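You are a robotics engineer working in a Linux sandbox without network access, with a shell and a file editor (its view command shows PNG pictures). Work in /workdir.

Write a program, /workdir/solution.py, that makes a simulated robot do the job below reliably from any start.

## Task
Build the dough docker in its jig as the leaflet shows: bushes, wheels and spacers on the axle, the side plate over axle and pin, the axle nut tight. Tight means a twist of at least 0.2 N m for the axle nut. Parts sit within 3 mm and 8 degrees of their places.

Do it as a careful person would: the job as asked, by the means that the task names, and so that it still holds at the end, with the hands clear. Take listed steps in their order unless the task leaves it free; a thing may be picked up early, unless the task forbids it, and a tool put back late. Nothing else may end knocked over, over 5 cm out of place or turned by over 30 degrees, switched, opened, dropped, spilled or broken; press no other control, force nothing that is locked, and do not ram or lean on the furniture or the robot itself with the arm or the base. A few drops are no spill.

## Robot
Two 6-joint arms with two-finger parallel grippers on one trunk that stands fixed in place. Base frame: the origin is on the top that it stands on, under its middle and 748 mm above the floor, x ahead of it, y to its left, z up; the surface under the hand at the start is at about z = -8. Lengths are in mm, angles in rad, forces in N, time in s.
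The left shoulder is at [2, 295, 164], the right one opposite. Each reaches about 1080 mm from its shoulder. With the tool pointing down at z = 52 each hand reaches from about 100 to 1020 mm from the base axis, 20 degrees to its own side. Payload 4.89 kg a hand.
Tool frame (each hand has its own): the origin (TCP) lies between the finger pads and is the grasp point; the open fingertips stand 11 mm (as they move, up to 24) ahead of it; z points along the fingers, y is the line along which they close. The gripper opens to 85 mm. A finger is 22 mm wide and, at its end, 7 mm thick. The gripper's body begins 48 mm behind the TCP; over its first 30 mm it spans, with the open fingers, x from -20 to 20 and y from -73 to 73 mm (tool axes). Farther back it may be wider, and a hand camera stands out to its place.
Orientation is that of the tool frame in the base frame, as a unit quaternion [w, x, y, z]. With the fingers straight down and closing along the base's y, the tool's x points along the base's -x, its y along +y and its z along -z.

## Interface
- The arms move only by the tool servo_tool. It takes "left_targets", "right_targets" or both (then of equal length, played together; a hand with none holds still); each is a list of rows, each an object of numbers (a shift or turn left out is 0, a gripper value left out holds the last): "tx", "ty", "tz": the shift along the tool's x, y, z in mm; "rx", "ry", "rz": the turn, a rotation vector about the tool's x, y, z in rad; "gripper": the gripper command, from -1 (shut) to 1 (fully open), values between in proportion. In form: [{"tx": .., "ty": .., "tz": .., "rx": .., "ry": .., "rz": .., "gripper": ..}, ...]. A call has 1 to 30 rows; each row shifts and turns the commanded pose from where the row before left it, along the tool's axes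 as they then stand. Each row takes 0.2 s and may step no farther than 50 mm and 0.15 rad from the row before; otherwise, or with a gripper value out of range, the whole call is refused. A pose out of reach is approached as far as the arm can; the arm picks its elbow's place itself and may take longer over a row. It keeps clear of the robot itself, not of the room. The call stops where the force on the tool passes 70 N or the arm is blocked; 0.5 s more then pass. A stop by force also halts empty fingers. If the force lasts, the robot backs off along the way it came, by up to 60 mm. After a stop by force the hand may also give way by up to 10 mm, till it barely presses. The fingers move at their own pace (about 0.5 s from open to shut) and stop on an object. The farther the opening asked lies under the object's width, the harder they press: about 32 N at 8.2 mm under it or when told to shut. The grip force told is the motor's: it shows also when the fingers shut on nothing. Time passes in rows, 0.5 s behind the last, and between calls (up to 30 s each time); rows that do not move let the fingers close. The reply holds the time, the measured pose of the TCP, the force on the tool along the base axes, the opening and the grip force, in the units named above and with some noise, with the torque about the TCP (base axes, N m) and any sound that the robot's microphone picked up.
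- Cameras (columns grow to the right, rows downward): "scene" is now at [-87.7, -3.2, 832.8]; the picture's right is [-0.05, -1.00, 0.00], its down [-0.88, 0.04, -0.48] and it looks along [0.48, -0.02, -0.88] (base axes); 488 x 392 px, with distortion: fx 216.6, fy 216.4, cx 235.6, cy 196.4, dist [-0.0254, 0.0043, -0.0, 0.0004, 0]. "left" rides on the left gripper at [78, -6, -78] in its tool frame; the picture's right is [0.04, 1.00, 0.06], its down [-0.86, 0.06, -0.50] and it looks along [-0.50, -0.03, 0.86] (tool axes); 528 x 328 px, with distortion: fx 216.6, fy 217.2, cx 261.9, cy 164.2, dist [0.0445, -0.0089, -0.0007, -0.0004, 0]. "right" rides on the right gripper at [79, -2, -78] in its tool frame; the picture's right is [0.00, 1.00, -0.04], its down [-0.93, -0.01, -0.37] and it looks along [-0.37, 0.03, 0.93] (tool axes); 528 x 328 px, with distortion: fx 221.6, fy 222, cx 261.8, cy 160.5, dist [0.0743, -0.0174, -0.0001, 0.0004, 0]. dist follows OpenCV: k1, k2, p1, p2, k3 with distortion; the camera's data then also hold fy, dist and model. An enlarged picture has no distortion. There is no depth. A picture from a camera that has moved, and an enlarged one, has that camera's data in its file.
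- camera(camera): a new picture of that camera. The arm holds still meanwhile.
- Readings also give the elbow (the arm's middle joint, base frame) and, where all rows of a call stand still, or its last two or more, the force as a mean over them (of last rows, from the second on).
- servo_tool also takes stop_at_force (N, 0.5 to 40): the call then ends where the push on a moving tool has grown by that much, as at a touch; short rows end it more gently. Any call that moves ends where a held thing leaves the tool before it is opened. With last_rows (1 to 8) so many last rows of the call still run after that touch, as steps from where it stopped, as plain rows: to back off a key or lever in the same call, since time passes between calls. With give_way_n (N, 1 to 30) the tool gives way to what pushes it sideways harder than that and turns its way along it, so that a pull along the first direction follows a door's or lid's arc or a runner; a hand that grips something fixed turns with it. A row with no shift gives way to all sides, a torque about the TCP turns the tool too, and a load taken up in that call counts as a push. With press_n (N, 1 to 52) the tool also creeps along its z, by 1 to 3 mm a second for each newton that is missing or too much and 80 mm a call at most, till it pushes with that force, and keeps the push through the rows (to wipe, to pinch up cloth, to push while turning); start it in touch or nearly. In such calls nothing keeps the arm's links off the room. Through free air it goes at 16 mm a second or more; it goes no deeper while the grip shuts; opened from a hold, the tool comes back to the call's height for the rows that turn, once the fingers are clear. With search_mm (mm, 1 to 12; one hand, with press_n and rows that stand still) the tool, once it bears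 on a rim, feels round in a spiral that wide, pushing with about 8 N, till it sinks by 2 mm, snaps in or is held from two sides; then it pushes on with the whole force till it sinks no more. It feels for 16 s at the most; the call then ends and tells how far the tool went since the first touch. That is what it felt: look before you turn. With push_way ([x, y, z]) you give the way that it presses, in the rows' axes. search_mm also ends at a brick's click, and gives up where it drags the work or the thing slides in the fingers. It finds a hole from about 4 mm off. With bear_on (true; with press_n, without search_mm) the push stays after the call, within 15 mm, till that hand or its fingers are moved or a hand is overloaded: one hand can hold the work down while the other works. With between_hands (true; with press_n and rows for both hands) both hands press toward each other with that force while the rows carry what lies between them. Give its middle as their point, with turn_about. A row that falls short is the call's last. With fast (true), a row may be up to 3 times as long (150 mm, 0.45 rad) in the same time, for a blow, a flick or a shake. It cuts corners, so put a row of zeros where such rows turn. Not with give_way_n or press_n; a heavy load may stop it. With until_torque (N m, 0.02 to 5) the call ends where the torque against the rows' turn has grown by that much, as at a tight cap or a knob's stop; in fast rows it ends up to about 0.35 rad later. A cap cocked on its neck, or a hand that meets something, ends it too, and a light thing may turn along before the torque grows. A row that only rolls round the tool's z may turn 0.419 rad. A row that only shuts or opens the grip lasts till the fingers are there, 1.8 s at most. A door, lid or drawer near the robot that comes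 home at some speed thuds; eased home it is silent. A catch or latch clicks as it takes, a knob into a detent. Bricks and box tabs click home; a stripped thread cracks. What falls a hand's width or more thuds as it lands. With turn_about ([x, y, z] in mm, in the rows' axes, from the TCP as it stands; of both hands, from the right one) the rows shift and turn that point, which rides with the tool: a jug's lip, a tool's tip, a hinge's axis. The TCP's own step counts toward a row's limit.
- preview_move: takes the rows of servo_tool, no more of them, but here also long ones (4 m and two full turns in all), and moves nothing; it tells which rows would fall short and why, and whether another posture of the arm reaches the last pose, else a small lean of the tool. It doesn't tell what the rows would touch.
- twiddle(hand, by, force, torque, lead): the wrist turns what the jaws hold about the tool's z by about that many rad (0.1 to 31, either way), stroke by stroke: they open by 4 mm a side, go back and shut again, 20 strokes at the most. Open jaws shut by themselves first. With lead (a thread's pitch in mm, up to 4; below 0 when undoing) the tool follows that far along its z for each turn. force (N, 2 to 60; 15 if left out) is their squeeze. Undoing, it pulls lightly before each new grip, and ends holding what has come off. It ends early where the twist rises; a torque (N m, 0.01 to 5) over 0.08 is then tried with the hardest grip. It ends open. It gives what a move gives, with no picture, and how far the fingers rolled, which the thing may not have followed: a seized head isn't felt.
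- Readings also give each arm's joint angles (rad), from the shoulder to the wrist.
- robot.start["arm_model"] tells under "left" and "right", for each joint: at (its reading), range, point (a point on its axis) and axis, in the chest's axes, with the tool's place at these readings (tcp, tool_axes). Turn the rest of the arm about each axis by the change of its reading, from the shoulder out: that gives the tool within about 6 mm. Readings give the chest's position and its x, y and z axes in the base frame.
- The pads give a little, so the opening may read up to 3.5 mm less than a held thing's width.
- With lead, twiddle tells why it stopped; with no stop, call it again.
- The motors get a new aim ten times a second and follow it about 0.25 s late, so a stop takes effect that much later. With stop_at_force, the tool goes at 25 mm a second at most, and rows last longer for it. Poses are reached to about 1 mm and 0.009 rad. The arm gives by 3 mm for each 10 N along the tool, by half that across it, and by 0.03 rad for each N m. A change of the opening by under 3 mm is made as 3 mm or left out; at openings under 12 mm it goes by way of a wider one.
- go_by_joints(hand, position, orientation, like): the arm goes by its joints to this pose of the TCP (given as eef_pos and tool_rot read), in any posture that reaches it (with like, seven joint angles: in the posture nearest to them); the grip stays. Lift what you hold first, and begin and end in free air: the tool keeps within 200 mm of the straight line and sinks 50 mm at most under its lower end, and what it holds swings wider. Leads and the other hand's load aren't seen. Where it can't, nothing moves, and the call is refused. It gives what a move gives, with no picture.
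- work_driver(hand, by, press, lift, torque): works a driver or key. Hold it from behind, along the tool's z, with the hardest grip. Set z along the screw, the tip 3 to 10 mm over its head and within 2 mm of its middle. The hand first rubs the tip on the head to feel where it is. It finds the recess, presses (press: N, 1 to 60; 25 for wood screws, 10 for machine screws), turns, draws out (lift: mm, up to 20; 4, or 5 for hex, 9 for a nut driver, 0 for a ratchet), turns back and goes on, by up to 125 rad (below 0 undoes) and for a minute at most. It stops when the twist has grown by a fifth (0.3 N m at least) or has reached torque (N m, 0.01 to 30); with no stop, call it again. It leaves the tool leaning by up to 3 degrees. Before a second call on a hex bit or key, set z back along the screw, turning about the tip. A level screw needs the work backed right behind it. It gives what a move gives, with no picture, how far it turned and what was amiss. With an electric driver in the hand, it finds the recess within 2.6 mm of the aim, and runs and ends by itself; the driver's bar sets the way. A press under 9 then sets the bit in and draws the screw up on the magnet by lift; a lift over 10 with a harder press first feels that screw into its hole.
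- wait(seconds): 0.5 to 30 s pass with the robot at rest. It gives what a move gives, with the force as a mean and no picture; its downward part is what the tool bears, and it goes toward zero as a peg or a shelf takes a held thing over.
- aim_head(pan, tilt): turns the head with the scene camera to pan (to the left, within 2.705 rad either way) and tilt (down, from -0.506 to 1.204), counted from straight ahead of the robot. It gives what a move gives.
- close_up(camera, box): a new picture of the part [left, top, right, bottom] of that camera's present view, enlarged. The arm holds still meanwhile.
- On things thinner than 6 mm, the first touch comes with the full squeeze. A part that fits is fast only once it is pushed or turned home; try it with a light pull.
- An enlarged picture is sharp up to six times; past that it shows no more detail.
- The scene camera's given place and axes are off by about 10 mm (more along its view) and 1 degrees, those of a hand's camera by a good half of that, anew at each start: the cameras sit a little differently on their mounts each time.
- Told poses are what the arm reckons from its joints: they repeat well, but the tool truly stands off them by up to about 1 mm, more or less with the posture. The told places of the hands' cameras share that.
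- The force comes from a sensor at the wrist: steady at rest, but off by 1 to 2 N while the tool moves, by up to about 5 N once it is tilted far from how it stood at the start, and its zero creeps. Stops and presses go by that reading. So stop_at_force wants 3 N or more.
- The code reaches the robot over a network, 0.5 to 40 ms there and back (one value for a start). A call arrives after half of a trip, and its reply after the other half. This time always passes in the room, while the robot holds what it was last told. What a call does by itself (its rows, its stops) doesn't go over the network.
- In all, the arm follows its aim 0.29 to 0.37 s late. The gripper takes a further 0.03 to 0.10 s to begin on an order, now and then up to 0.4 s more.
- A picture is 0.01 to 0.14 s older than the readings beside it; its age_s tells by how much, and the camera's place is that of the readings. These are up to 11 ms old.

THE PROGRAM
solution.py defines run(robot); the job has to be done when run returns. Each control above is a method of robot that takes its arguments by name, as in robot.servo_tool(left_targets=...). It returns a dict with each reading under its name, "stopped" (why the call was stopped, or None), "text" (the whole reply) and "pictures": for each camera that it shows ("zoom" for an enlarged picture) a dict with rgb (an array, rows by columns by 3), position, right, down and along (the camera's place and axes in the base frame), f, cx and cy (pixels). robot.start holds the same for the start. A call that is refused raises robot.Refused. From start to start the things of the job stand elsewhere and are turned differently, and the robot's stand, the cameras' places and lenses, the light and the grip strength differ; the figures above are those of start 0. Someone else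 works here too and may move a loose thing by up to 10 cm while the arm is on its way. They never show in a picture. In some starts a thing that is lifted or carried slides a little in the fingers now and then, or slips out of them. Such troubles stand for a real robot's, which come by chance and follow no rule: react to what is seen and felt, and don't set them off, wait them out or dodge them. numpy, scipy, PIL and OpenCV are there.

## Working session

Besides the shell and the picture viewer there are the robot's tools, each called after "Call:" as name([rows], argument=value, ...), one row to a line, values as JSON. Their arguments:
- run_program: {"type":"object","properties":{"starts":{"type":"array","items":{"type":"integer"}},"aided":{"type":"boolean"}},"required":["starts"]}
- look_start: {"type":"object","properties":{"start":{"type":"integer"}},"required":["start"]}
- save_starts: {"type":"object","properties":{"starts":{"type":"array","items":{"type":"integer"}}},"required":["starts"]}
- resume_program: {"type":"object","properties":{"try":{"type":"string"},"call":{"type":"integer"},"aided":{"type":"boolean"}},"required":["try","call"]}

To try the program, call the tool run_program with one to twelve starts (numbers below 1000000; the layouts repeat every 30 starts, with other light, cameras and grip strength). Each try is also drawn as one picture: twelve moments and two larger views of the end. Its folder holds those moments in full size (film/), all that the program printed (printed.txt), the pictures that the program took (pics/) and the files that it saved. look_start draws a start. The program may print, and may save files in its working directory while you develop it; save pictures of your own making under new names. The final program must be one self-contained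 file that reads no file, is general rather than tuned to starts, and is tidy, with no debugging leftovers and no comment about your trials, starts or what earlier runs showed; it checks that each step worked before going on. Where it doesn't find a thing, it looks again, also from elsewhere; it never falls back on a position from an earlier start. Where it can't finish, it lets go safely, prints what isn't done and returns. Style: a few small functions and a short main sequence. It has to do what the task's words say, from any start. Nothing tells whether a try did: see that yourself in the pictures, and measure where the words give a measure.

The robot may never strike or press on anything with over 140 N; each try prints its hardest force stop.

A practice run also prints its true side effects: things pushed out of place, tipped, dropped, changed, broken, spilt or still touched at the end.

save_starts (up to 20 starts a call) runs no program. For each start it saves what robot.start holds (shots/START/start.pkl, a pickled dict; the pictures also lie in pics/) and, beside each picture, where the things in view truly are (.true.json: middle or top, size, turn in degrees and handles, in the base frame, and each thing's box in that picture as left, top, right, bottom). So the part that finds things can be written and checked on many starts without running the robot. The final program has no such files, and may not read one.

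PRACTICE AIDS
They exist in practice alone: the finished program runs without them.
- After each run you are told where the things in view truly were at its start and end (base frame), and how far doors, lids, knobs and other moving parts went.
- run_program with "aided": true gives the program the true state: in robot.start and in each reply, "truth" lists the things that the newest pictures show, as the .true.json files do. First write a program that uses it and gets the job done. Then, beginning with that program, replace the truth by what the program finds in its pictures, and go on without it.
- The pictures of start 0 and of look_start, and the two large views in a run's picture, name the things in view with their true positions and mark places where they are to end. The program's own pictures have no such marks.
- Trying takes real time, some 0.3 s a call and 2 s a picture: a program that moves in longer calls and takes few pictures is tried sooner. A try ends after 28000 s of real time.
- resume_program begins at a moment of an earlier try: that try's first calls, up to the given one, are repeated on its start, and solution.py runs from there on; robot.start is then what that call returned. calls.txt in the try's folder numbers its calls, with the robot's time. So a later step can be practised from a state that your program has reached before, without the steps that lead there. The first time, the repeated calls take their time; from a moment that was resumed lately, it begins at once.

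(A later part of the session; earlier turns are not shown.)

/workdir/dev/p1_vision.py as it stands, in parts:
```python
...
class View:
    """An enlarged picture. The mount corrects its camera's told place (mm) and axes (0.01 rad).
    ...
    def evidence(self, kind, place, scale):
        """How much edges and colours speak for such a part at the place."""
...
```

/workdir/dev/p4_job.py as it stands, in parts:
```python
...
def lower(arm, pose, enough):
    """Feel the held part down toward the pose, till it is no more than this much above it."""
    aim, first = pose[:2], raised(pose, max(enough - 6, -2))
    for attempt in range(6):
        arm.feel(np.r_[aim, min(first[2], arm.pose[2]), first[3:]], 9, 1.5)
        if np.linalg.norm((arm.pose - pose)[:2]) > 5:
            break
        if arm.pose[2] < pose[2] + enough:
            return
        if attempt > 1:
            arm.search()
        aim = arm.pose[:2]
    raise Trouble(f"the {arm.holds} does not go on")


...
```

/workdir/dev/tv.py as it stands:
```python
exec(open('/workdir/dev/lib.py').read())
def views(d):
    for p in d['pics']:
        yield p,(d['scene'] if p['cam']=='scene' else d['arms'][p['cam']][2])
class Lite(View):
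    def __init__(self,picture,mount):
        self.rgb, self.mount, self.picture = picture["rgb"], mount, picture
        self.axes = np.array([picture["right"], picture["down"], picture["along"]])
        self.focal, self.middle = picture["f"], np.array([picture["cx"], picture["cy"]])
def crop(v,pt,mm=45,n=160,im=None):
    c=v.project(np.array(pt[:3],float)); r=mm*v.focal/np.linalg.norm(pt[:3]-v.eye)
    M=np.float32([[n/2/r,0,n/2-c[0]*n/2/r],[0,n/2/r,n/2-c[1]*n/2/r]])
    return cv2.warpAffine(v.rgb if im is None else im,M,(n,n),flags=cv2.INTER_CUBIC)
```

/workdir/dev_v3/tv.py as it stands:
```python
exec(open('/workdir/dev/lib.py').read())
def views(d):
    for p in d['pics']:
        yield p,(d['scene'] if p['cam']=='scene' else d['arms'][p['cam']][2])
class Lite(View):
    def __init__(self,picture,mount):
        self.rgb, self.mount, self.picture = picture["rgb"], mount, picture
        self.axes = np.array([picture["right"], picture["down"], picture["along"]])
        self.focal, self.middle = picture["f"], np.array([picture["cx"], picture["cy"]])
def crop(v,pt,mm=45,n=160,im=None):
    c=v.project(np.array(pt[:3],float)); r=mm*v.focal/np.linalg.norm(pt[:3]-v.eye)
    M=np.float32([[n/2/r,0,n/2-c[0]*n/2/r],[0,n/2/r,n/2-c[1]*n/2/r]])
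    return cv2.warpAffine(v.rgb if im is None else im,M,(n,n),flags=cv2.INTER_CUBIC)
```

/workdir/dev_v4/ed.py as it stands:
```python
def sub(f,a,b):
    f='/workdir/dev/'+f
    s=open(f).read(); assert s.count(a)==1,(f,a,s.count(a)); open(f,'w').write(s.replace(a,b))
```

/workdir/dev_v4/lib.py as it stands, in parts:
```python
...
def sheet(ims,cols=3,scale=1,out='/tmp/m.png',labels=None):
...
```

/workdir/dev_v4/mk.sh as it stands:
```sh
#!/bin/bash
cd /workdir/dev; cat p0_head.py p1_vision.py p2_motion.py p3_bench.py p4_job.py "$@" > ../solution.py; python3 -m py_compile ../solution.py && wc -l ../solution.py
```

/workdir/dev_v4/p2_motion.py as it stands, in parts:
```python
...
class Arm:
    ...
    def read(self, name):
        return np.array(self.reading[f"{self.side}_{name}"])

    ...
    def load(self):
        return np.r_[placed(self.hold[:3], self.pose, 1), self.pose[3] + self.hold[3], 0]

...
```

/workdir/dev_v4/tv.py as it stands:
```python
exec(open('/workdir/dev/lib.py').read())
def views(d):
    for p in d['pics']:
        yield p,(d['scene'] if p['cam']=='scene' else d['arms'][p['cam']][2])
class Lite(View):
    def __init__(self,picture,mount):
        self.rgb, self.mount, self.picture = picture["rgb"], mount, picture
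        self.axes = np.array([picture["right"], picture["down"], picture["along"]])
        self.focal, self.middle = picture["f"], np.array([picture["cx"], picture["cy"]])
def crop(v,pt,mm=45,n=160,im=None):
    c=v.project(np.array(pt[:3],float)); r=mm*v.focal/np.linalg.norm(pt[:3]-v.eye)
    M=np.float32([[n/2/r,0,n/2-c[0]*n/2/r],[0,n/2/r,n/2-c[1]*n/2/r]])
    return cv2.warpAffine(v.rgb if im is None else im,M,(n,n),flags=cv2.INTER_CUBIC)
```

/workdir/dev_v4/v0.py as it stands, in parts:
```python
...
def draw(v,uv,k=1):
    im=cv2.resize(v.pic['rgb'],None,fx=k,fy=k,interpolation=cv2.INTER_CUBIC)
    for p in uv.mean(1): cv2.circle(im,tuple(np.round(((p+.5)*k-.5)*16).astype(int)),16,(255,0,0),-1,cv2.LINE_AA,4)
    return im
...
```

View /workdir/runs/023_start64/film.png

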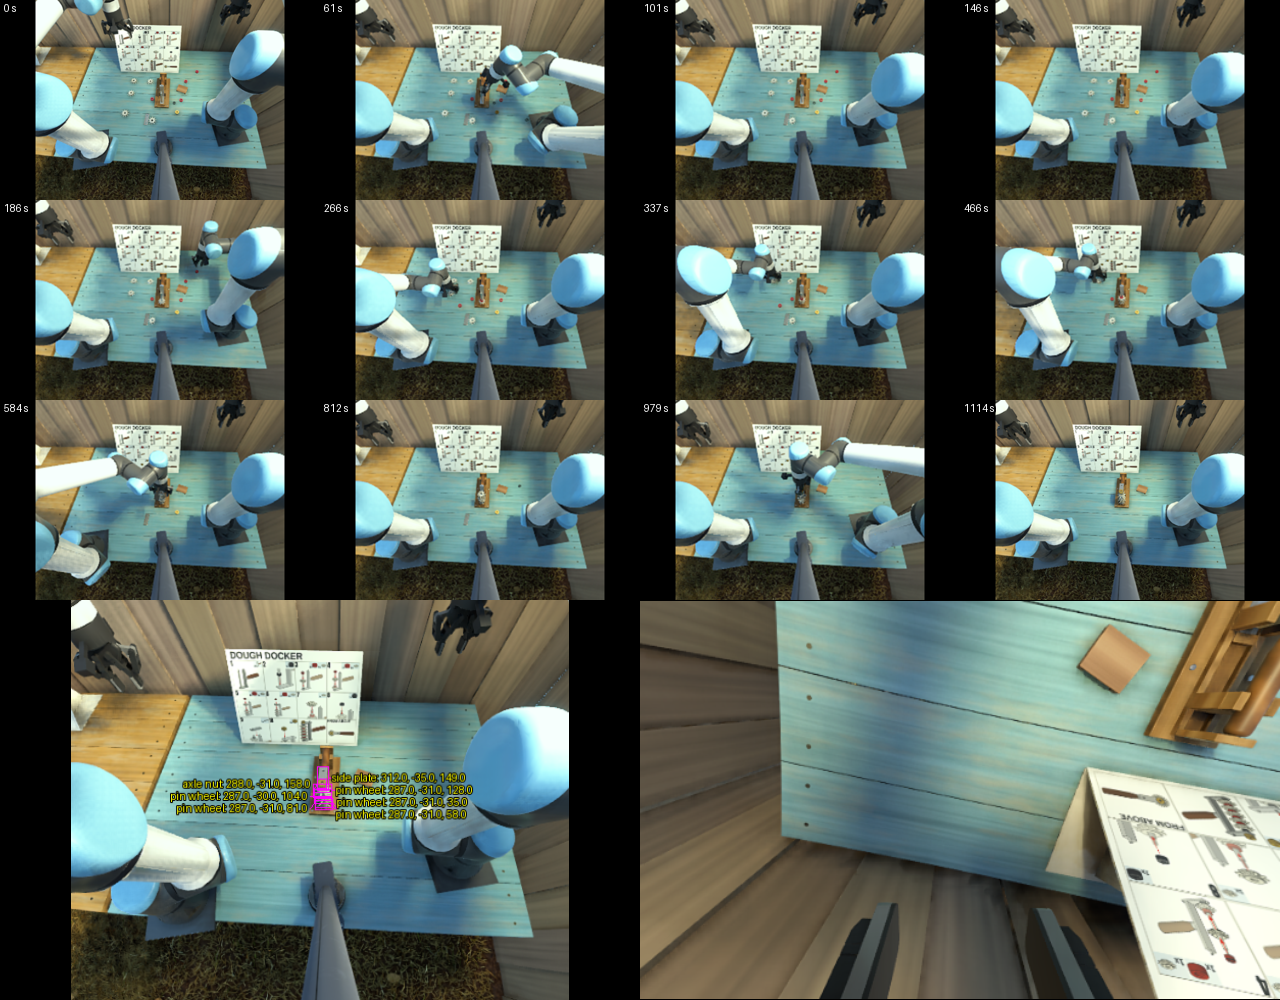

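```bash
cd /workdir; for s in 61 31 33 64; do echo == $s; grep -n -B14 -A3 "^!" runs/023_start$s/log.txt | grep -v "^--" | cut -c1-230 | head -60; done
```

```text
== 61
204-   203 servo r t300 1  [248.2, -151.3, 21.0] F [0.5, 0.3, -0.1] gap 51.1 40.4  
205-< take None cpu 0.0
206-> line_up (right,[279.4 -67.5 74.6 -0.10 0.00])
207-   204 servo r t302 3  [247.9, -151.3, 90.6] F [0.1, 1.0, -0.5] gap 51.1 40.5  
208-   206 servo r t305 14  [279.8, -67.6, 206.6] F [-0.1, -0.2, -0.4] gap 51.1 40.6  
209-  SIGHT 207 wheel [279.6 -67.6 184.3 1.16 0.00] -> [-1.1 0.2 0.0 0.54 0.00] ev 0.49 
210-   208 servo r t306 1  [281.1, -67.4, 187.5] F [-0.4, 0.2, 0.1] gap 51.1 40.0  
211-< line_up [280.6 -67.7 96.9 -0.10 0.00] cpu 0.1
212-> lower (right,[280.6 -67.7 96.9 -0.10 0.00],64.4)
213-   209 servo r t310 22 {'stop_at_force': 9} [280.4, -67.2, 166.6] F [-0.6, 0.4, 0.5] gap 51.1 40.8 stopped in row 18 (right hand): the force on the tool changed by as much as was asked 
214-   210 servo r t312 8 {'stop_at_force': 9} [280.0, -67.0, 166.2] F [-0.8, -0.2, 0.4] gap 51.1 41.2 stopped in row 5 (right hand): the force on the tool changed by as much as was asked 
215-   211 servo r t313 8 {'stop_at_force': 9} [280.5, -67.4, 165.7] F [-0.2, 0.3, -0.6] gap 51.1 40.9 stopped in row 4 (right hand): the force on the tool changed by as much as was asked 
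216-   212 servo r t323 2 {'press_n': 8, 'search_mm': 3} [275.0, -68.6, 110.6] F [1.7, 1.1, 1.0] gap 51.1 40.4 stopped in row 2 (right hand): it sank and bears again, or is held from two sides; the commanded pose is now the measur
217-   213 servo r t324 1 {'stop_at_force': 9} [275.4, -68.5, 110.7] F [2.8, -0.5, 0.1] gap 51.1 40.6  
218:!  lower Trouble('the wheel does not go on')
219-   214 servo r t325 4  [275.2, -68.3, 210.5] F [-0.5, 0.7, -0.1] gap 51.1 40.3  
220-> free_spot ((right,[247.9 -150.9 -1.3 0.11 0.00],[247.9 -150.9 20.8 -1.15 0.00],50.7,64.7,True,0.0,0.0))
221-< free_spot ([290.0 90.0 -1.3 1.16 0.00],[290.0 90.0 19.5 -0.10 0.00]) cpu 1.9
== 31
97-> approach (spacer)
98-   127 servo l t189 15  [499.8, 398.3, 401.4] F [-0.1, -0.2, 0.0] gap 62.6 0.0  
99-   129 servo r t191 8  [457.3, -430.0, 95.6] F [0.3, 0.2, 0.2] gap 30.1 0.1  
100-   130 servo r t192 1  [457.2, -430.0, 95.4] F [-0.3, 0.4, 0.5] gap 37.1 0.0  
101-> locate (right,spacer,[458.4 -431.3 -2.3 0.00 0.00])
102-  SIGHT 131 spacer [458.4 -431.3 -2.3 0.00 0.00] -> [0.0 -0.2 0.0 0.00 0.00] ev 1.14 
103-< locate [458.4 -431.5 -2.3 0.00 0.00] cpu 0.5
104-< approach (right,[458.4 -431.5 -2.3 0.00 0.00],[458.4 -431.5 23.1 0.00 0.00],22.8,36.8,True,0.0,0.0) cpu 3.3
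105-> take (spacer,(right,[458.4 -431.5 -2.3 0.00 0.00],[458.4 -431.5 23.1 0.00 0.00],22.8,36.8,True,0.0,0.0))
106-   133 servo r t194 1  [458.9, -432.0, 85.4] F [-0.6, 0.6, 0.2] gap 36.8 0.1  
107-   134 servo r t198 20 {'stop_at_force': 6} [459.1, -431.6, 27.0] F [-0.2, 0.4, 0.6] gap 36.8 0.1  
108-   135 servo r t200 4 {'stop_at_force': 4} [458.1, -431.8, 23.0] F [-0.5, 0.5, 0.9] gap 36.8 0.1  
109-   136 servo r t201 1  [458.1, -431.8, 22.9] F [-0.2, 0.5, 0.5] gap 0.0 31.7  
110-   137 servo r t203 1  [458.1, -431.8, 22.9] F [-0.3, 0.6, 1.0] gap 36.8 0.0  
111:!  take Trouble('the fingers missed the spacer')
112-   138 servo r t204 3  [458.6, -431.6, 92.5] F [-0.2, 0.8, -0.6] gap 36.8 0.1  
113-   140 servo r t206 8  [500.9, -399.9, 400.0] F [-0.3, 0.5, -0.6] gap 36.8 0.2  
114-SURVEY spacer 11 ((spacer,[351.0 -156.3 -2.3 0.00 0.00]),(spacer,[200.0 -40.8 -2.3 0.00 0.00]),(spacer,[215.4 20.5 -2.3 0.00 0.00]),(spacer,[494.2 -507.5 -2.3 0.00 0.00]),(bush,[140.3 -154.7 -2.3 0.00 0.00]),(wheel,[95.4 164.3
== 33
405-> approach (plate)
406-   347 servo r t514 14  [369.1, -405.7, 92.1] F [0.1, -0.2, 0.1] gap 30.8 0.0  
407-   348 servo r t516 1  [369.1, -405.7, 92.0] F [0.0, 0.2, 0.3] gap 39.5 0.0  
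408-> locate (right,plate,[369.1 -405.2 -4.5 2.82 0.00])
409-  SIGHT 349 plate [369.1 -405.2 -4.5 2.82 0.00] -> [0.3 -1.5 0.0 2.82 0.00] ev 0.94 
410-< locate [369.4 -406.7 -4.5 2.82 0.00] cpu 1.4
411-< approach (right,[369.4 -406.7 -4.5 2.82 0.00],[369.4 -406.7 20.7 -0.32 0.00],25.7,39.7,True,0.0,0.0) cpu 1.8
412-> take (plate,(right,[369.4 -406.7 -4.5 2.82 0.00],[369.4 -406.7 20.7 -0.32 0.00],25.7,39.7,True,0.0,0.0))
413-   351 servo r t518 1  [369.4, -405.7, 83.4] F [0.4, 0.2, 0.5] gap 39.5 0.0  
414-   352 servo r t522 20 {'stop_at_force': 6} [369.6, -405.9, 25.4] F [-0.2, 0.1, -0.3] gap 39.5 0.0  
415-   353 servo r t525 9 {'stop_at_force': 4} [370.0, -407.4, 17.9] F [0.7, -0.5, 0.7] gap 39.5 0.1 stopped in row 9 (right hand): the force on the tool changed by as much as was asked 
416-   354 servo r t526 1  [368.9, -407.0, 20.0] F [0.4, 0.1, -0.6] gap 39.5 0.1  
417-   355 servo r t527 1  [369.6, -407.2, 19.7] F [0.4, 0.0, -0.3] gap 0.0 19.4  
418-   356 servo r t528 1  [369.6, -407.2, 19.7] F [0.6, 0.3, -0.2] gap 40.0 0.1  
419:!  take Trouble('the fingers missed the plate')
420-   357 servo r t529 3  [368.9, -406.9, 89.8] F [0.0, 0.3, 0.1] gap 40.0 0.0  
421-   359 servo r t532 9  [501.6, -399.9, 399.6] F [0.0, -0.5, -0.4] gap 40.0 0.1  
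422-SURVEY plate 2 ((plate,[288.2 -355.6 -4.5 2.79 0.00]),(nut,[205.5 -136.2 -4.5 0.00 0.00])) wood 485 cpu 38
== 64
99-> locate (right,spacer,[509.7 -331.2 -1.9 0.00 0.00])
100-  SIGHT 129 spacer [509.7 -331.2 -1.9 0.00 0.00] -> [1.3 -3.8 0.0 0.00 0.00] ev 1.11 
101-< locate [510.9 -335.0 -1.9 0.00 0.00] cpu 0.5
102-< approach (right,[510.9 -335.0 -1.9 0.00 0.00],[510.9 -335.0 23.4 0.00 0.00],23.0,37.0,True,0.0,0.0) cpu 3.3
103-> take (spacer,(right,[510.9 -335.0 -1.9 0.00 0.00],[510.9 -335.0 23.4 0.00 0.00],23.0,37.0,True,0.0,0.0))
104-   131 servo r t188 1  [510.4, -335.2, 85.3] F [-0.2, 0.2, 0.5] gap 37.6 0.1  
105-   132 servo r t193 19 {'stop_at_force': 6} [511.2, -334.7, 28.5] F [0.5, 0.6, 0.9] gap 37.6 0.1  
106-   133 servo r t195 6 {'stop_at_force': 4} [511.2, -334.5, 23.1] F [0.1, 0.0, 0.9] gap 37.6 0.0  
107-   134 servo r t196 1  [511.2, -334.5, 23.1] F [0.4, 0.1, 1.7] gap 22.4 25.7  
108-< take None cpu 0.0
109-> line_up (right,[287.3 -31.0 42.1 -0.20 0.00])
110-   135 servo r t197 3  [511.2, -334.7, 94.1] F [0.6, -0.4, 0.6] gap 22.4 25.8  
111-   137 servo r t200 14  [286.6, -31.8, 210.7] F [0.8, -0.2, 1.2] gap 22.4 25.6  
112-  SIGHT 138 spacer [286.3 -31.7 185.7 -0.20 0.00] -> [2.0 -0.4 0.0 0.00 0.00] ev 0.87 
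113:!  line_up Trouble('the spacer has slid in the fingers')
114-> free_spot ((right,[509.7 -331.2 -1.9 0.00 0.00],[509.7 -331.2 23.4 0.00 0.00],23.0,37.0,True,0.0,0.0))
115-< free_spot ([290.0 120.0 -1.9 -0.20 0.00],[290.0 120.0 22.2 -0.20 0.00]) cpu 2.1
116-   140 servo r t205 9  [289.8, 120.2, 93.8] F [0.9, 0.0, 0.4] gap 22.4 25.9  
278-> build (7)
279-> approach (wheel)
280-   257 servo l t392 18  [471.2, 31.1, 91.8] F [1.3, 0.0, -0.2] gap 34.4 0.1  
281-   258 servo l t393 1  [471.2, 31.1, 91.8] F [1.1, -0.2, -0.3] gap 65.6 0.2  
282-> locate (left,wheel,[470.6 31.6 -1.9 0.49 0.00])
283-  SIGHT 259 wheel [470.6 31.6 -2.1 0.49 0.00] -> [3.7 -1.0 0.0 0.49 0.00] ev 0.98 
284-< locate [474.3 30.6 -2.1 0.49 0.00] cpu 0.8
285-< approach (left,[474.3 30.6 -2.1 0.49 0.00],[474.3 30.6 19.8 -1.40 0.00],51.6,65.6,True,0.0,0.0) cpu 1.5
286-> take (wheel,(left,[474.3 30.6 -2.1 0.49 0.00],[474.3 30.6 19.8 -1.40 0.00],51.6,65.6,True,0.0,0.0))
287-   261 servo l t395 1  [474.1, 30.7, 81.5] F [0.4, -0.6, -0.5] gap 65.6 0.0  
288-   262 servo l t399 19 {'stop_at_force': 6} [474.1, 30.5, 24.6] F [0.5, -0.1, 0.6] gap 65.6 0.0  
289-   263 servo l t401 5 {'stop_at_force': 4} [474.0, 30.4, 19.9] F [0.4, 0.2, -0.2] gap 65.6 0.0  
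290-   264 servo l t402 1  [474.5, 30.1, 22.2] F [-1.9, 0.7, 7.8] gap 0.0 18.7  
291-   265 servo l t404 1  [474.4, 30.0, 22.3] F [0.6, 0.2, 0.5] gap 66.4 0.0  
292:!  take Trouble('the fingers missed the wheel')
293-   266 servo l t405 3  [474.0, 31.2, 90.0] F [0.7, -0.5, -0.2] gap 66.4 0.1  
294-   267 servo l t406 1  [474.0, 29.9, 91.9] F [1.2, -0.3, -0.1] gap 66.4 0.1  
295-   269 servo l t409 13  [499.4, 398.2, 401.8] F [0.3, -0.3, -0.5] gap 66.4 0.1  
```

```bash
cd /workdir/dev; cat sv.py | head -20; cat > /tmp/a.py <<'EOF'
exec(open('/workdir/dev/tv.py').read())
d=pickle.load(open('/workdir/runs/023_start61/dbg.pkl','rb'))
ims=[];L=[]
for s in d['sights']:
    if s['holds']=='wheel':
        p=d['pics'][s['n']]; v=View(p,s['mount']); im=p['rgb'].copy()
        if s['found'] is not None: draw(im,v,'wheel',s['found'],s['scale'])
        ims+=[im]; L+=[(s['call'],(s['found']-s['guess']).round(1),round(v.evidence('wheel',s['found'],s['scale']),2))]
        if s['call']==207: ims+=[p['rgb']]; L+=['raw']
sheet(ims[:6],3,1,labels=L)
EOF
python3 /tmp/a.py
```

```text
# sv.py RUN [filter-expr] : sheet of sightings
exec(open('/workdir/dev/lib.py').read())
run=sorted(glob.glob('/workdir/runs/'+sys.argv[1]))[-1]
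d=pickle.load(open(run+'/dbg.pkl','rb')); ims=[];lab=[]
for s in d['sights']:
    if len(sys.argv)>2 and not eval(sys.argv[2],dict(s)): continue
    v=View(d['pics'][s['n']],s['mount']); im=v.rgb.copy()
    pl=s['guess'] if s['found'] is None else s['found']
    if len(sys.argv)<6: draw(im,v,s['kind'],pl,s['scale'],(255,0,0) if s['found'] is None else (0,255,0))
    ims.append(im); lab.append('%d %s %s %.2f'%(s['call'],s['side'],s['kind'],v.evidence(s['kind'],pl,s['scale'])))
sheet(ims,int(sys.argv[3]) if len(sys.argv)>3 else 5,float(sys.argv[4]) if len(sys.argv)>4 else 0.6,labels=lab)
```

View /tmp/m.png

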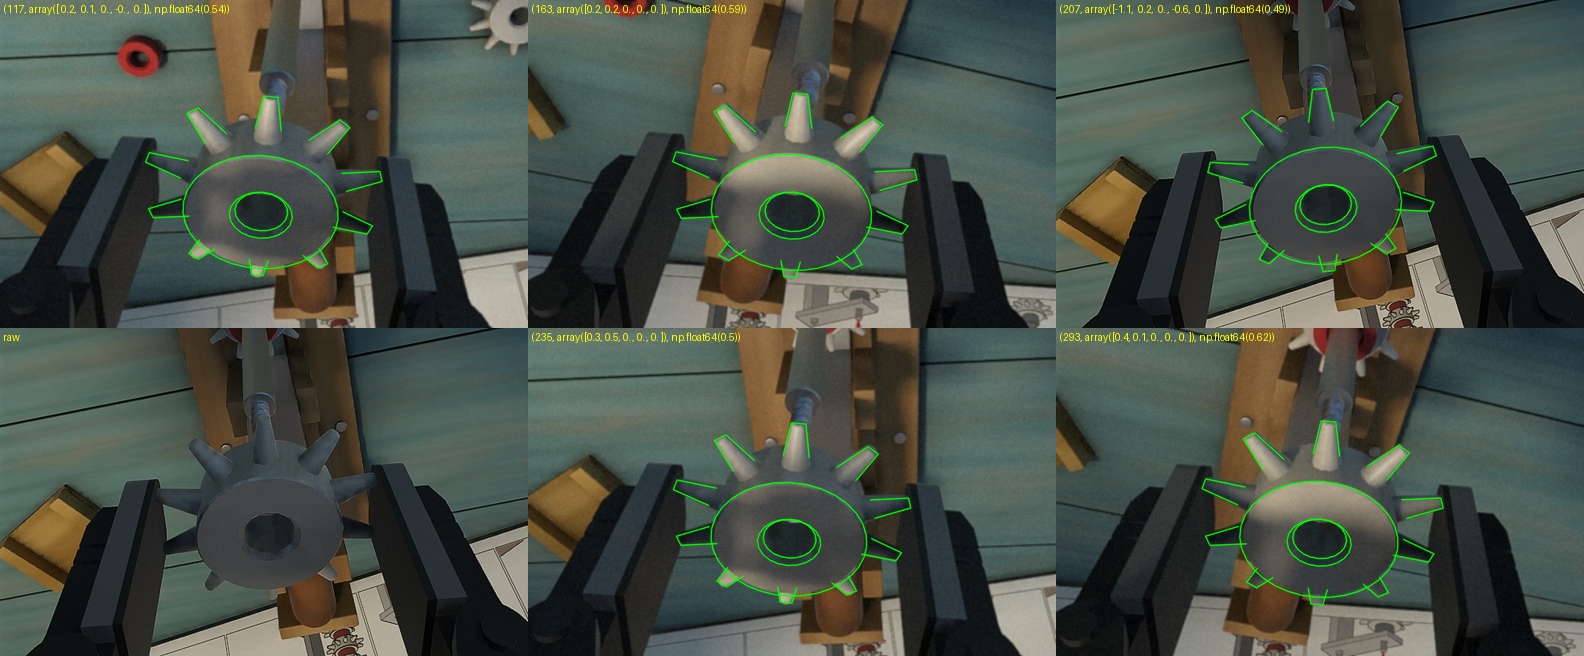

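```bash
cd /workdir/dev && python3 - <<'EOF'
exec(open('ed.py').read())
sub('p4_job.py','if np.linalg.norm((arm.pose - pose)[:2]) > 5:','if np.linalg.norm((arm.pose - pose)[:2]) > 7:')
EOF
./mk.sh p9_debug.py
```

```text
1214 ../solution.py
```

Call:
run_program(starts=[12,13,14,15,16,17,92,95,97,98,99,101])

```text
start 12: the program ran to its end; ended at 1376 s after 644 calls; force stops 0; side effects: none; picture: runs/024_start12/film.png
truly, at the start (base frame, mm): end bush middle [106.0, 204.0, -1.0], turned 85.0 degrees; pin wheel middle [239.0, 368.0, 1.0], turned 12.0 degrees; spacer ring middle [497.0, -57.0, -1.0], turned 32.0 degrees; pin wheel middle [228.0, -71.0, 1.0], turned 32.0 degrees; pin wheel middle [337.0, 345.0, 1.0], turned -172.0 degrees; spacer ring middle [163.0, 42.0, -1.0], turned 102.0 degrees; pin wheel middle [62.0, 259.0, 1.0], turned -57.0 degrees; spacer ring middle [319.0, -96.0, -1.0], turned 52.0 degrees; pin wheel middle [277.0, 24.0, 1.0], turned -120.0 degrees; end bush middle [406.0, 89.0, -1.0], turned 150.0 degrees; side plate middle [412.0, -102.0, -4.0], turned -107.0 degrees; axle nut middle [135.0, -181.0, 1.0], turned -73.0 degrees; leaflet middle [514.0, 353.0, 125.0], turned -78.0 degrees; docker frame middle [290.0, 162.0, 79.0], turned -75.0 degrees; wooden rest middle [421.0, 10.0, 2.0], turned -82.0 degrees
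truly, at the end (base frame, mm): end bush middle [212.0, 141.0, 129.0], turned 105.0 degrees; pin wheel middle [212.0, 141.0, 118.0], turned 8.0 degrees; spacer ring middle [212.0, 141.0, 62.0], turned 56.0 degrees; pin wheel middle [212.0, 141.0, 51.0], turned 48.0 degrees; spacer ring middle [212.0, 141.0, 107.0], turned 166.0 degrees; pin wheel middle [212.0, 141.0, 29.0], turned -176.0 degrees; pin wheel middle [212.0, 141.0, 96.0], turned 24.0 degrees; pin wheel middle [212.0, 141.0, 74.0], turned -104.0 degrees; end bush middle [212.0, 141.0, 18.0], turned 81.0 degrees; side plate middle [236.0, 147.0, 138.0], turned -165.0 degrees; axle nut middle [212.0, 141.0, 147.0], turned 131.0 degrees; leaflet middle [514.0, 353.0, 125.0], turned -78.0 degrees
step 6: the wheel has slid in the fingers
step 8: the wheel has slid in the fingers
step 10: the wheel has slid in the fingers
real 3185 s, 644 calls, 206 pics

start 13: the program ran to its end; ended at 980 s after 511 calls; force stops 1, the hardest at 108 N; side effects: none; picture: runs/024_start13/film.png
truly, at the start (base frame, mm): pin wheel middle [315.0, 262.0, 5.0], turned -83.0 degrees; spacer ring middle [403.0, -202.0, 3.0], turned -5.0 degrees; pin wheel middle [422.0, -36.0, 5.0], turned -119.0 degrees; spacer ring middle [468.0, 127.0, 3.0], turned -66.0 degrees; pin wheel middle [232.0, 308.0, 5.0], turned 114.0 degrees; spacer ring middle [414.0, -154.0, 3.0], turned 24.0 degrees; pin wheel middle [434.0, 340.0, 5.0], turned 48.0 degrees; spacer ring middle [320.0, 166.0, 3.0], turned 35.0 degrees; pin wheel middle [101.0, -188.0, 5.0], turned 112.0 degrees; side plate middle [209.0, -170.0, 0.0], turned 159.0 degrees; axle nut middle [203.0, 414.0, 5.0], turned -5.0 degrees; leaflet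 middle [616.0, -28.0, 141.0], turned -106.0 degrees; wooden rest middle [342.0, -117.0, 5.0], turned -127.0 degrees; docker frame middle [367.0, 62.0, 87.0], turned -105.0 degrees
truly, at the end (base frame, mm): pin wheel middle [285.0, 84.0, 58.0], turned -78.0 degrees; spacer ring middle [285.0, 84.0, 69.0], turned -13.0 degrees; pin wheel middle [285.0, 84.0, 81.0], turned 153.0 degrees; spacer ring middle [285.0, 83.0, 92.0], turned -13.0 degrees; pin wheel middle [285.0, 83.0, 127.0], turned 79.0 degrees; spacer ring middle [285.0, 84.0, 46.0], turned 88.0 degrees; pin wheel middle [285.0, 83.0, 35.0], turned 14.0 degrees; pin wheel middle [285.0, 83.0, 104.0], turned 65.0 degrees; end bush middle [285.0, 84.0, 139.0], turned -118.0 degrees; side plate middle [310.0, 77.0, 148.0], turned 165.0 degrees; axle nut middle [285.0, 84.0, 158.0], turned -68.0 degrees
real 2180 s, 511 calls, 129 pics

start 14: the program ran to its end; ended at 1074 s after 524 calls; force stops 0; side effects: none; picture: runs/024_start14/film.png
truly, at the start (base frame, mm): pin wheel middle [95.0, 49.0, 0.0], turned -161.0 degrees; spacer ring middle [402.0, -4.0, -2.0], turned -104.0 degrees; pin wheel middle [133.0, 239.0, 0.0], turned -112.0 degrees; spacer ring middle [272.0, -50.0, -2.0], turned -29.0 degrees; pin wheel middle [129.0, 122.0, 0.0], turned 155.0 degrees; spacer ring middle [197.0, -118.0, -2.0], turned 121.0 degrees; pin wheel middle [226.0, 388.0, 0.0], turned -93.0 degrees; spacer ring middle [313.0, -185.0, -2.0], turned -48.0 degrees; pin wheel middle [276.0, 275.0, 0.0], turned -141.0 degrees; end bush middle [340.0, -1.0, -2.0], turned 57.0 degrees; side plate middle [364.0, -210.0, -4.0], turned 92.0 degrees; axle nut middle [189.0, -176.0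, 1.0], turned 18.0 degrees; leaflet middle [575.0, 203.0, 124.0], turned -82.0 degrees; docker frame middle [303.0, 80.0, 83.0], turned -79.0 degrees; wooden rest middle [365.0, -84.0, 0.0], turned -114.0 degrees
truly, at the end (base frame, mm): pin wheel middle [219.0, 65.0, 77.0], turned -139.0 degrees; spacer ring middle [219.0, 65.0, 111.0], turned -147.0 degrees; pin wheel middle [219.0, 65.0, 100.0], turned -89.0 degrees; spacer ring middle [219.0, 65.0, 88.0], turned -23.0 degrees; pin wheel middle [219.0, 65.0, 30.0], turned 149.0 degrees; pin wheel middle [219.0, 65.0, 123.0], turned -71.0 degrees; pin wheel middle [219.0, 65.0, 53.0], turned 93.0 degrees; end bush middle [219.0, 65.0, 135.0], turned -59.0 degrees; side plate middle [244.0, 70.0, 144.0], turned 10.0 degrees; axle nut middle [219.0, 65.0, 154.0], turned -31.0 degrees; leaflet middle [575.0, 203.0, 124.0], turned -82.0 degrees
step 1: the fingers missed the bush
step 12: the plate slipped out of the fingers
real 2239 s, 524 calls, 160 pics

start 15: the program ran to its end; ended at 763 s after 408 calls; force stops 0; side effects: none; picture: runs/024_start15/film.png
truly, at the start (base frame, mm): 
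truly, at the end (base frame, mm): pin wheel middle [290.0, 1.0, 33.0], turned 146.0 degrees; spacer ring middle [290.0, 1.0, 91.0], turned -2.0 degrees; pin wheel middle [290.0, 1.0, 79.0], turned -32.0 degrees; spacer ring middle [290.0, 1.0, 44.0], turned -54.0 degrees; pin wheel middle [290.0, 1.0, 102.0], turned -123.0 degrees; spacer ring middle [290.0, 1.0, 68.0], turned -176.0 degrees; pin wheel middle [290.0, 1.0, 56.0], turned -88.0 degrees; pin wheel middle [290.0, 1.0, 126.0], turned -140.0 degrees; end bush middle [290.0, 1.0, 138.0], turned 87.0 degrees; side plate middle [315.0, 6.0, 147.0], turned 12.0 degrees; axle nut middle [290.0, 1.0, 157.0], turned -27.0 degrees; leaflet middle [642.0, 135.0, 120.0], turned -80.0 degrees
real 1542 s, 408 calls, 106 pics

start 16: the program ran to its end; ended at 1100 s after 547 calls; force stops 0; side effects: none; picture: runs/024_start16/film.png
truly, at the start (base frame, mm): end bush middle [535.0, -208.0, -2.0], turned -154.0 degrees; pin wheel middle [424.0, -166.0, 0.0], turned 155.0 degrees; spacer ring middle [298.0, -254.0, -2.0], turned 98.0 degrees; pin wheel middle [323.0, 183.0, 0.0], turned 26.0 degrees; spacer ring middle [174.0, -116.0, -2.0], turned 106.0 degrees; pin wheel middle [257.0, 320.0, 0.0], turned -172.0 degrees; spacer ring middle [178.0, 84.0, -2.0], turned 160.0 degrees; pin wheel middle [167.0, -3.0, 0.0], turned -1.0 degrees; spacer ring middle [306.0, -17.0, -2.0], turned 150.0 degrees; pin wheel middle [228.0, 165.0, 0.0], turned -120.0 degrees; end bush middle [505.0, -132.0, -2.0], turned -74.0 degrees; side plate middle [269.0, 319.0, 9.0], turned 131.0 degrees; leaflet middle [578.0, 149.0, 126.0], turned -78.0 degrees; docker frame middle [356.0, 72.0, 82.0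], turned -77.0 degrees; wooden rest middle [444.0, -30.0, 0.0], turned -63.0 degrees
truly, at the end (base frame, mm): pin wheel middle [273.0, 53.0, 53.0], turned 164.0 degrees; pin wheel middle [273.0, 53.0, 30.0], turned 38.0 degrees; pin wheel middle [257.0, 320.0, 0.0], turned -172.0 degrees; pin wheel middle [274.0, 53.0, 100.0], turned -14.0 degrees; spacer ring middle [274.0, 54.0, 111.0], turned 159.0 degrees; pin wheel middle [274.0, 53.0, 76.0], turned -108.0 degrees; end bush middle [505.0, -132.0, -2.0], turned -74.0 degrees; side plate middle [269.0, 319.0, 9.0], turned 131.0 degrees; leaflet middle [578.0, 149.0, 126.0], turned -78.0 degrees
Stopped: no wheel is to be seen. Not fitted: wheel, bush, plate, nut.
real 2213 s, 547 calls, 287 pics

start 17: the program ran to its end; ended at 2486 s after 1369 calls; force stops 0; side effects: none; picture: runs/024_start17/film.png
truly, at the start (base frame, mm): 
truly, at the end (base frame, mm): pin wheel middle [173.0, -55.0, 79.0], turned -57.0 degrees; pin wheel middle [172.0, -54.0, 56.0], turned 69.0 degrees; pin wheel middle [15.0, 170.0, 3.0], turned 69.0 degrees; spacer ring middle [172.0, -54.0, 45.0], turned -154.0 degrees; pin wheel middle [172.0, -54.0, 33.0], turned -166.0 degrees; spacer ring middle [152.0, -363.0, 1.0], turned -136.0 degrees; pin wheel middle [183.0, 254.0, 3.0], turned -47.0 degrees; end bush middle [309.0, -23.0, 1.0], turned -53.0 degrees; side plate middle [313.0, 57.0, -1.0], turned -95.0 degrees; axle nut middle [254.0, -163.0, 3.0], turned -132.0 degrees; leaflet middle [524.0, -129.0, 131.0], turned -105.0 degrees
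step 7: the right hand fell short
step 7: the right hand finds no clear way
step 7: the right hand fell short
step 7: the right hand fell short
step 7: the right hand finds no clear way
step 7: the right hand finds no clear way
step 7: the right hand fell short
step 7: the right hand fell short
step 7: the right hand fell short
step 7: the right hand fell short
step 7: the right hand finds no clear way
step 7: the right hand finds no clear way
step 7: the right hand finds no clear way
step 7: the right hand fell short
step 7: the right hand fell short
step 7: the right hand finds no clear way
step 7: the right hand finds no clear way
step 7: the right hand finds no clear way
step 7: the right hand finds no clear way
step 7: the left hand finds no clear way
step 7: the left hand finds no clear way
step 7: the right hand finds no clear way
step 7: the right hand finds no clear way
step 7: the left hand finds no clear way
step 7: something is in the way at the spacer
step 7: the right hand finds no clear way
step 7: the right hand finds no clear way
step 7: the right hand fell short
step 7: the right hand finds no clear way
step 7: the right hand finds no clear way
step 7: the left hand finds no clear way
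step 7: the left hand finds no clear way
step 7: the right hand finds no clear way
step 7: the right hand finds no clear way
step 7: the right hand fell short
step 7: the right hand finds no clear way
Stopped: the spacer could not be fitted. Not fitted: spacer, wheel, spacer, wheel, bush, plate, nut.
real 4295 s, 1369 calls, 666 pics

start 92: the program ran to its end; ended at 765 s after 413 calls; force stops 0; side effects: none; picture: runs/024_start92/film.png
truly, at the start (base frame, mm): pin wheel middle [143.0, -170.0, 2.0], turned 46.0 degrees; spacer ring middle [299.0, -219.0, 0.0], turned 138.0 degrees; pin wheel middle [437.0, 74.0, 2.0], turned 151.0 degrees; spacer ring middle [310.0, 155.0, 0.0], turned -115.0 degrees; pin wheel middle [258.0, -166.0, 2.0], turned 85.0 degrees; spacer ring middle [16.0, -178.0, 0.0], turned 123.0 degrees; pin wheel middle [326.0, -170.0, 2.0], turned -109.0 degrees; spacer ring middle [185.0, -250.0, 0.0], turned 173.0 degrees; pin wheel middle [382.0, 188.0, 2.0], turned -115.0 degrees; side plate middle [221.0, 4.0, -2.0], turned -157.0 degrees; axle nut middle [326.0, -307.0, 3.0], turned -81.0 degrees; leaflet middle [616.0, -142.0, 119.0], turned -99.0 degrees; wooden rest middle [393.0, -268.0, 3.0], turned -47.0 degrees; docker frame middle [361.0, -92.0, 83.0], turned -101.0 degrees
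truly, at the end (base frame, mm): pin wheel middle [279.0, -76.0, 122.0], turned 16.0 degrees; pin wheel middle [279.0, -76.0, 54.0], turned 143.0 degrees; pin wheel middle [279.0, -76.0, 77.0], turned 124.0 degrees; pin wheel middle [279.0, -76.0, 100.0], turned 143.0 degrees; pin wheel middle [279.0, -76.0, 31.0], turned -126.0 degrees; end bush middle [279.0, -76.0, 134.0], turned 61.0 degrees; side plate middle [303.0, -81.0, 143.0], turned 169.0 degrees; axle nut middle [279.0, -76.0, 152.0], turned 121.0 degrees; leaflet middle [616.0, -142.0, 119.0], turned -99.0 degrees; wooden rest middle [393.0, -268.0, 3.0], turned -47.0 degrees
real 1497 s, 413 calls, 87 pics

start 95: the program ran to its end; ended at 1215 s after 593 calls; force stops 0; side effects: none; picture: runs/024_start95/film.png
truly, at the start (base frame, mm): pin wheel middle [168.0, 7.0, 2.0], turned 102.0 degrees; spacer ring middle [-7.0, -247.0, 0.0], turned -111.0 degrees; pin wheel middle [397.0, -227.0, 2.0], turned 73.0 degrees; spacer ring middle [347.0, -335.0, 0.0], turned 90.0 degrees; pin wheel middle [290.0, 64.0, 2.0], turned -52.0 degrees; spacer ring middle [263.0, -145.0, 0.0], turned 24.0 degrees; pin wheel middle [194.0, 292.0, 2.0], turned -145.0 degrees; pin wheel middle [279.0, 200.0, 2.0], turned -2.0 degrees; side plate middle [212.0, -240.0, -3.0], turned 0.0 degrees; axle nut middle [70.0, -125.0, 2.0], turned -101.0 degrees; leaflet middle [555.0, -7.0, 131.0], turned -91.0 degrees; docker frame middle [269.0, -80.0, 86.0], turned -92.0 degrees
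truly, at the end (base frame, mm): end bush middle [181.0, -76.0, 139.0], turned -162.0 degrees; pin wheel middle [182.0, -76.0, 104.0], turned 114.0 degrees; pin wheel middle [182.0, -76.0, 32.0], turned 61.0 degrees; pin wheel middle [182.0, -75.0, 80.0], turned -42.0 degrees; pin wheel middle [181.0, -76.0, 128.0], turned -155.0 degrees; pin wheel middle [182.0, -75.0, 56.0], turned 4.0 degrees; side plate middle [207.0, -77.0, 149.0], turned -2.0 degrees; axle nut middle [182.0, -76.0, 159.0], turned -3.0 degrees
step 6: the wheel has slid in the fingers
step 6: the wheel slipped out of the fingers
real 2600 s, 593 calls, 152 pics

start 97: the program ran to its end; ended at 1181 s after 598 calls; force stops 0; side effects: none; picture: runs/024_start97/film.png
truly, at the start (base frame, mm): end bush middle [269.0, 104.0, 5.0], turned -88.0 degrees; pin wheel middle [174.0, 104.0, 7.0], turned -157.0 degrees; spacer ring middle [284.0, -260.0, 5.0], turned 62.0 degrees; pin wheel middle [330.0, -185.0, 7.0], turned 92.0 degrees; spacer ring middle [447.0, -323.0, 5.0], turned 51.0 degrees; pin wheel middle [206.0, 213.0, 7.0], turned -176.0 degrees; pin wheel middle [437.0, 281.0, 7.0], turned -23.0 degrees; pin wheel middle [384.0, 76.0, 7.0], turned 128.0 degrees; end bush middle [465.0, -74.0, 5.0], turned 28.0 degrees; side plate middle [297.0, -359.0, 2.0], turned 160.0 degrees; axle nut middle [365.0, -250.0, 7.0], turned 119.0 degrees; leaflet middle [627.0, -74.0, 140.0], turned -86.0 degrees; docker frame middle [339.0, -21.0, 91.0], turned -84.0 degrees; wooden rest middle [453.0, -171.0, 24.0], turned -79.0 degrees
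truly, at the end (base frame, mm): pin wheel middle [253.0, -30.0, 85.0], turned -142.0 degrees; pin wheel middle [254.0, -30.0, 61.0], turned 121.0 degrees; spacer ring middle [254.0, -30.0, 49.0], turned 35.0 degrees; pin wheel middle [253.0, -30.0, 132.0], turned 177.0 degrees; pin wheel middle [253.0, -30.0, 38.0], turned -40.0 degrees; pin wheel middle [254.0, -30.0, 109.0], turned -165.0 degrees; end bush middle [253.0, -30.0, 144.0], turned -109.0 degrees; side plate middle [279.0, -28.0, 154.0], turned 6.0 degrees; axle nut middle [253.0, -30.0, 163.0], turned -128.0 degrees; wooden rest middle [453.0, -171.0, 24.0], turned -79.0 degrees
step 7: the fingers missed the spacer
step 10: the wheel has slid in the fingers
step 10: the wheel slipped out of the fingers
real 2569 s, 598 calls, 198 pics

start 98: the program ran to its end; ended at 781 s after 409 calls; force stops 0; side effects: none; picture: runs/024_start98/film.png
truly, at the start (base frame, mm): 
truly, at the end (base frame, mm): 
real 1705 s, 409 calls, 86 pics

start 99: the program ran to its end; ended at 1074 s after 535 calls; force stops 0; side effects: none; picture: runs/024_start99/film.png
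truly, at the start (base frame, mm): end bush middle [233.0, -370.0, 2.0], turned 172.0 degrees; pin wheel middle [493.0, 28.0, 3.0], turned 162.0 degrees; spacer ring middle [426.0, -296.0, 2.0], turned 40.0 degrees; pin wheel middle [216.0, -50.0, 3.0], turned 165.0 degrees; spacer ring middle [519.0, -91.0, 2.0], turned 6.0 degrees; pin wheel middle [442.0, -154.0, 3.0], turned 96.0 degrees; spacer ring middle [550.0, 155.0, 2.0], turned -57.0 degrees; pin wheel middle [346.0, 259.0, 3.0], turned -135.0 degrees; spacer ring middle [206.0, 224.0, 2.0], turned -9.0 degrees; pin wheel middle [208.0, 82.0, 3.0], turned 65.0 degrees; end bush middle [168.0, -78.0, 2.0], turned 58.0 degrees; side plate middle [355.0, 65.0, -1.0], turned 23.0 degrees; axle nut middle [475.0, -199.0, 4.0], turned -139.0 degrees; leaflet middle [670.0, -87.0, 138.0], turned -104.0 degrees; docker frame middle [377.0, -59.0, 85.0], turned -100.0 degrees; wooden rest middle [329.0, -223.0, 4.0], turned -127.0 degrees
truly, at the end (base frame, mm): end bush middle [295.0, -45.0, 136.0], turned 164.0 degrees; pin wheel middle [295.0, -45.0, 79.0], turned -164.0 degrees; pin wheel middle [295.0, -44.0, 125.0], turned 162.0 degrees; spacer ring middle [295.0, -44.0, 113.0], turned 51.0 degrees; pin wheel middle [296.0, -44.0, 102.0], turned 0.0 degrees; spacer ring middle [296.0, -45.0, 67.0], turned -67.0 degrees; pin wheel middle [296.0, -45.0, 33.0], turned -162.0 degrees; pin wheel middle [296.0, -44.0, 56.0], turned 73.0 degrees; side plate middle [320.0, -50.0, 145.0], turned -10.0 degrees; axle nut middle [295.0, -45.0, 155.0], turned 30.0 degrees
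step 3: the fingers missed the spacer
real 2266 s, 535 calls, 164 pics

start 101: the program ran to its end; ended at 919 s after 469 calls; force stops 0; side effects: none; picture: runs/024_start101/film.png
truly, at the start (base frame, mm): pin wheel middle [94.0, 62.0, 2.0], turned 127.0 degrees; spacer ring middle [415.0, 111.0, 0.0], turned 57.0 degrees; pin wheel middle [134.0, 217.0, 2.0], turned -122.0 degrees; spacer ring middle [118.0, -215.0, 0.0], turned 139.0 degrees; pin wheel middle [427.0, 267.0, 2.0], turned -36.0 degrees; spacer ring middle [485.0, -78.0, 0.0], turned 70.0 degrees; pin wheel middle [364.0, 330.0, 2.0], turned 25.0 degrees; spacer ring middle [233.0, 101.0, 0.0], turned -158.0 degrees; pin wheel middle [315.0, 171.0, 2.0], turned 61.0 degrees; side plate middle [344.0, 66.0, -2.0], turned -176.0 degrees; axle nut middle [328.0, -167.0, 3.0], turned 111.0 degrees; leaflet middle [638.0, 57.0, 119.0], turned -84.0 degrees; docker frame middle [347.0, -5.0, 86.0], turned -84.0 degrees; wooden rest middle [414.0, -180.0, 2.0], turned -85.0 degrees
truly, at the end (base frame, mm): end bush middle [261.0, -12.0, 139.0], turned 18.0 degrees; pin wheel middle [261.0, -12.0, 80.0], turned 141.0 degrees; spacer ring middle [261.0, -12.0, 68.0], turned 29.0 degrees; pin wheel middle [261.0, -12.0, 127.0], turned -112.0 degrees; pin wheel middle [261.0, -13.0, 33.0], turned -38.0 degrees; spacer ring middle [262.0, -12.0, 92.0], turned 6.0 degrees; pin wheel middle [261.0, -12.0, 103.0], turned 87.0 degrees; pin wheel middle [261.0, -12.0, 56.0], turned 87.0 degrees; side plate middle [287.0, -11.0, 148.0], turned -175.0 degrees; axle nut middle [262.0, -13.0, 158.0], turned -14.0 degrees
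step 2: the fingers missed the wheel
real 1849 s, 469 calls, 109 pics
```

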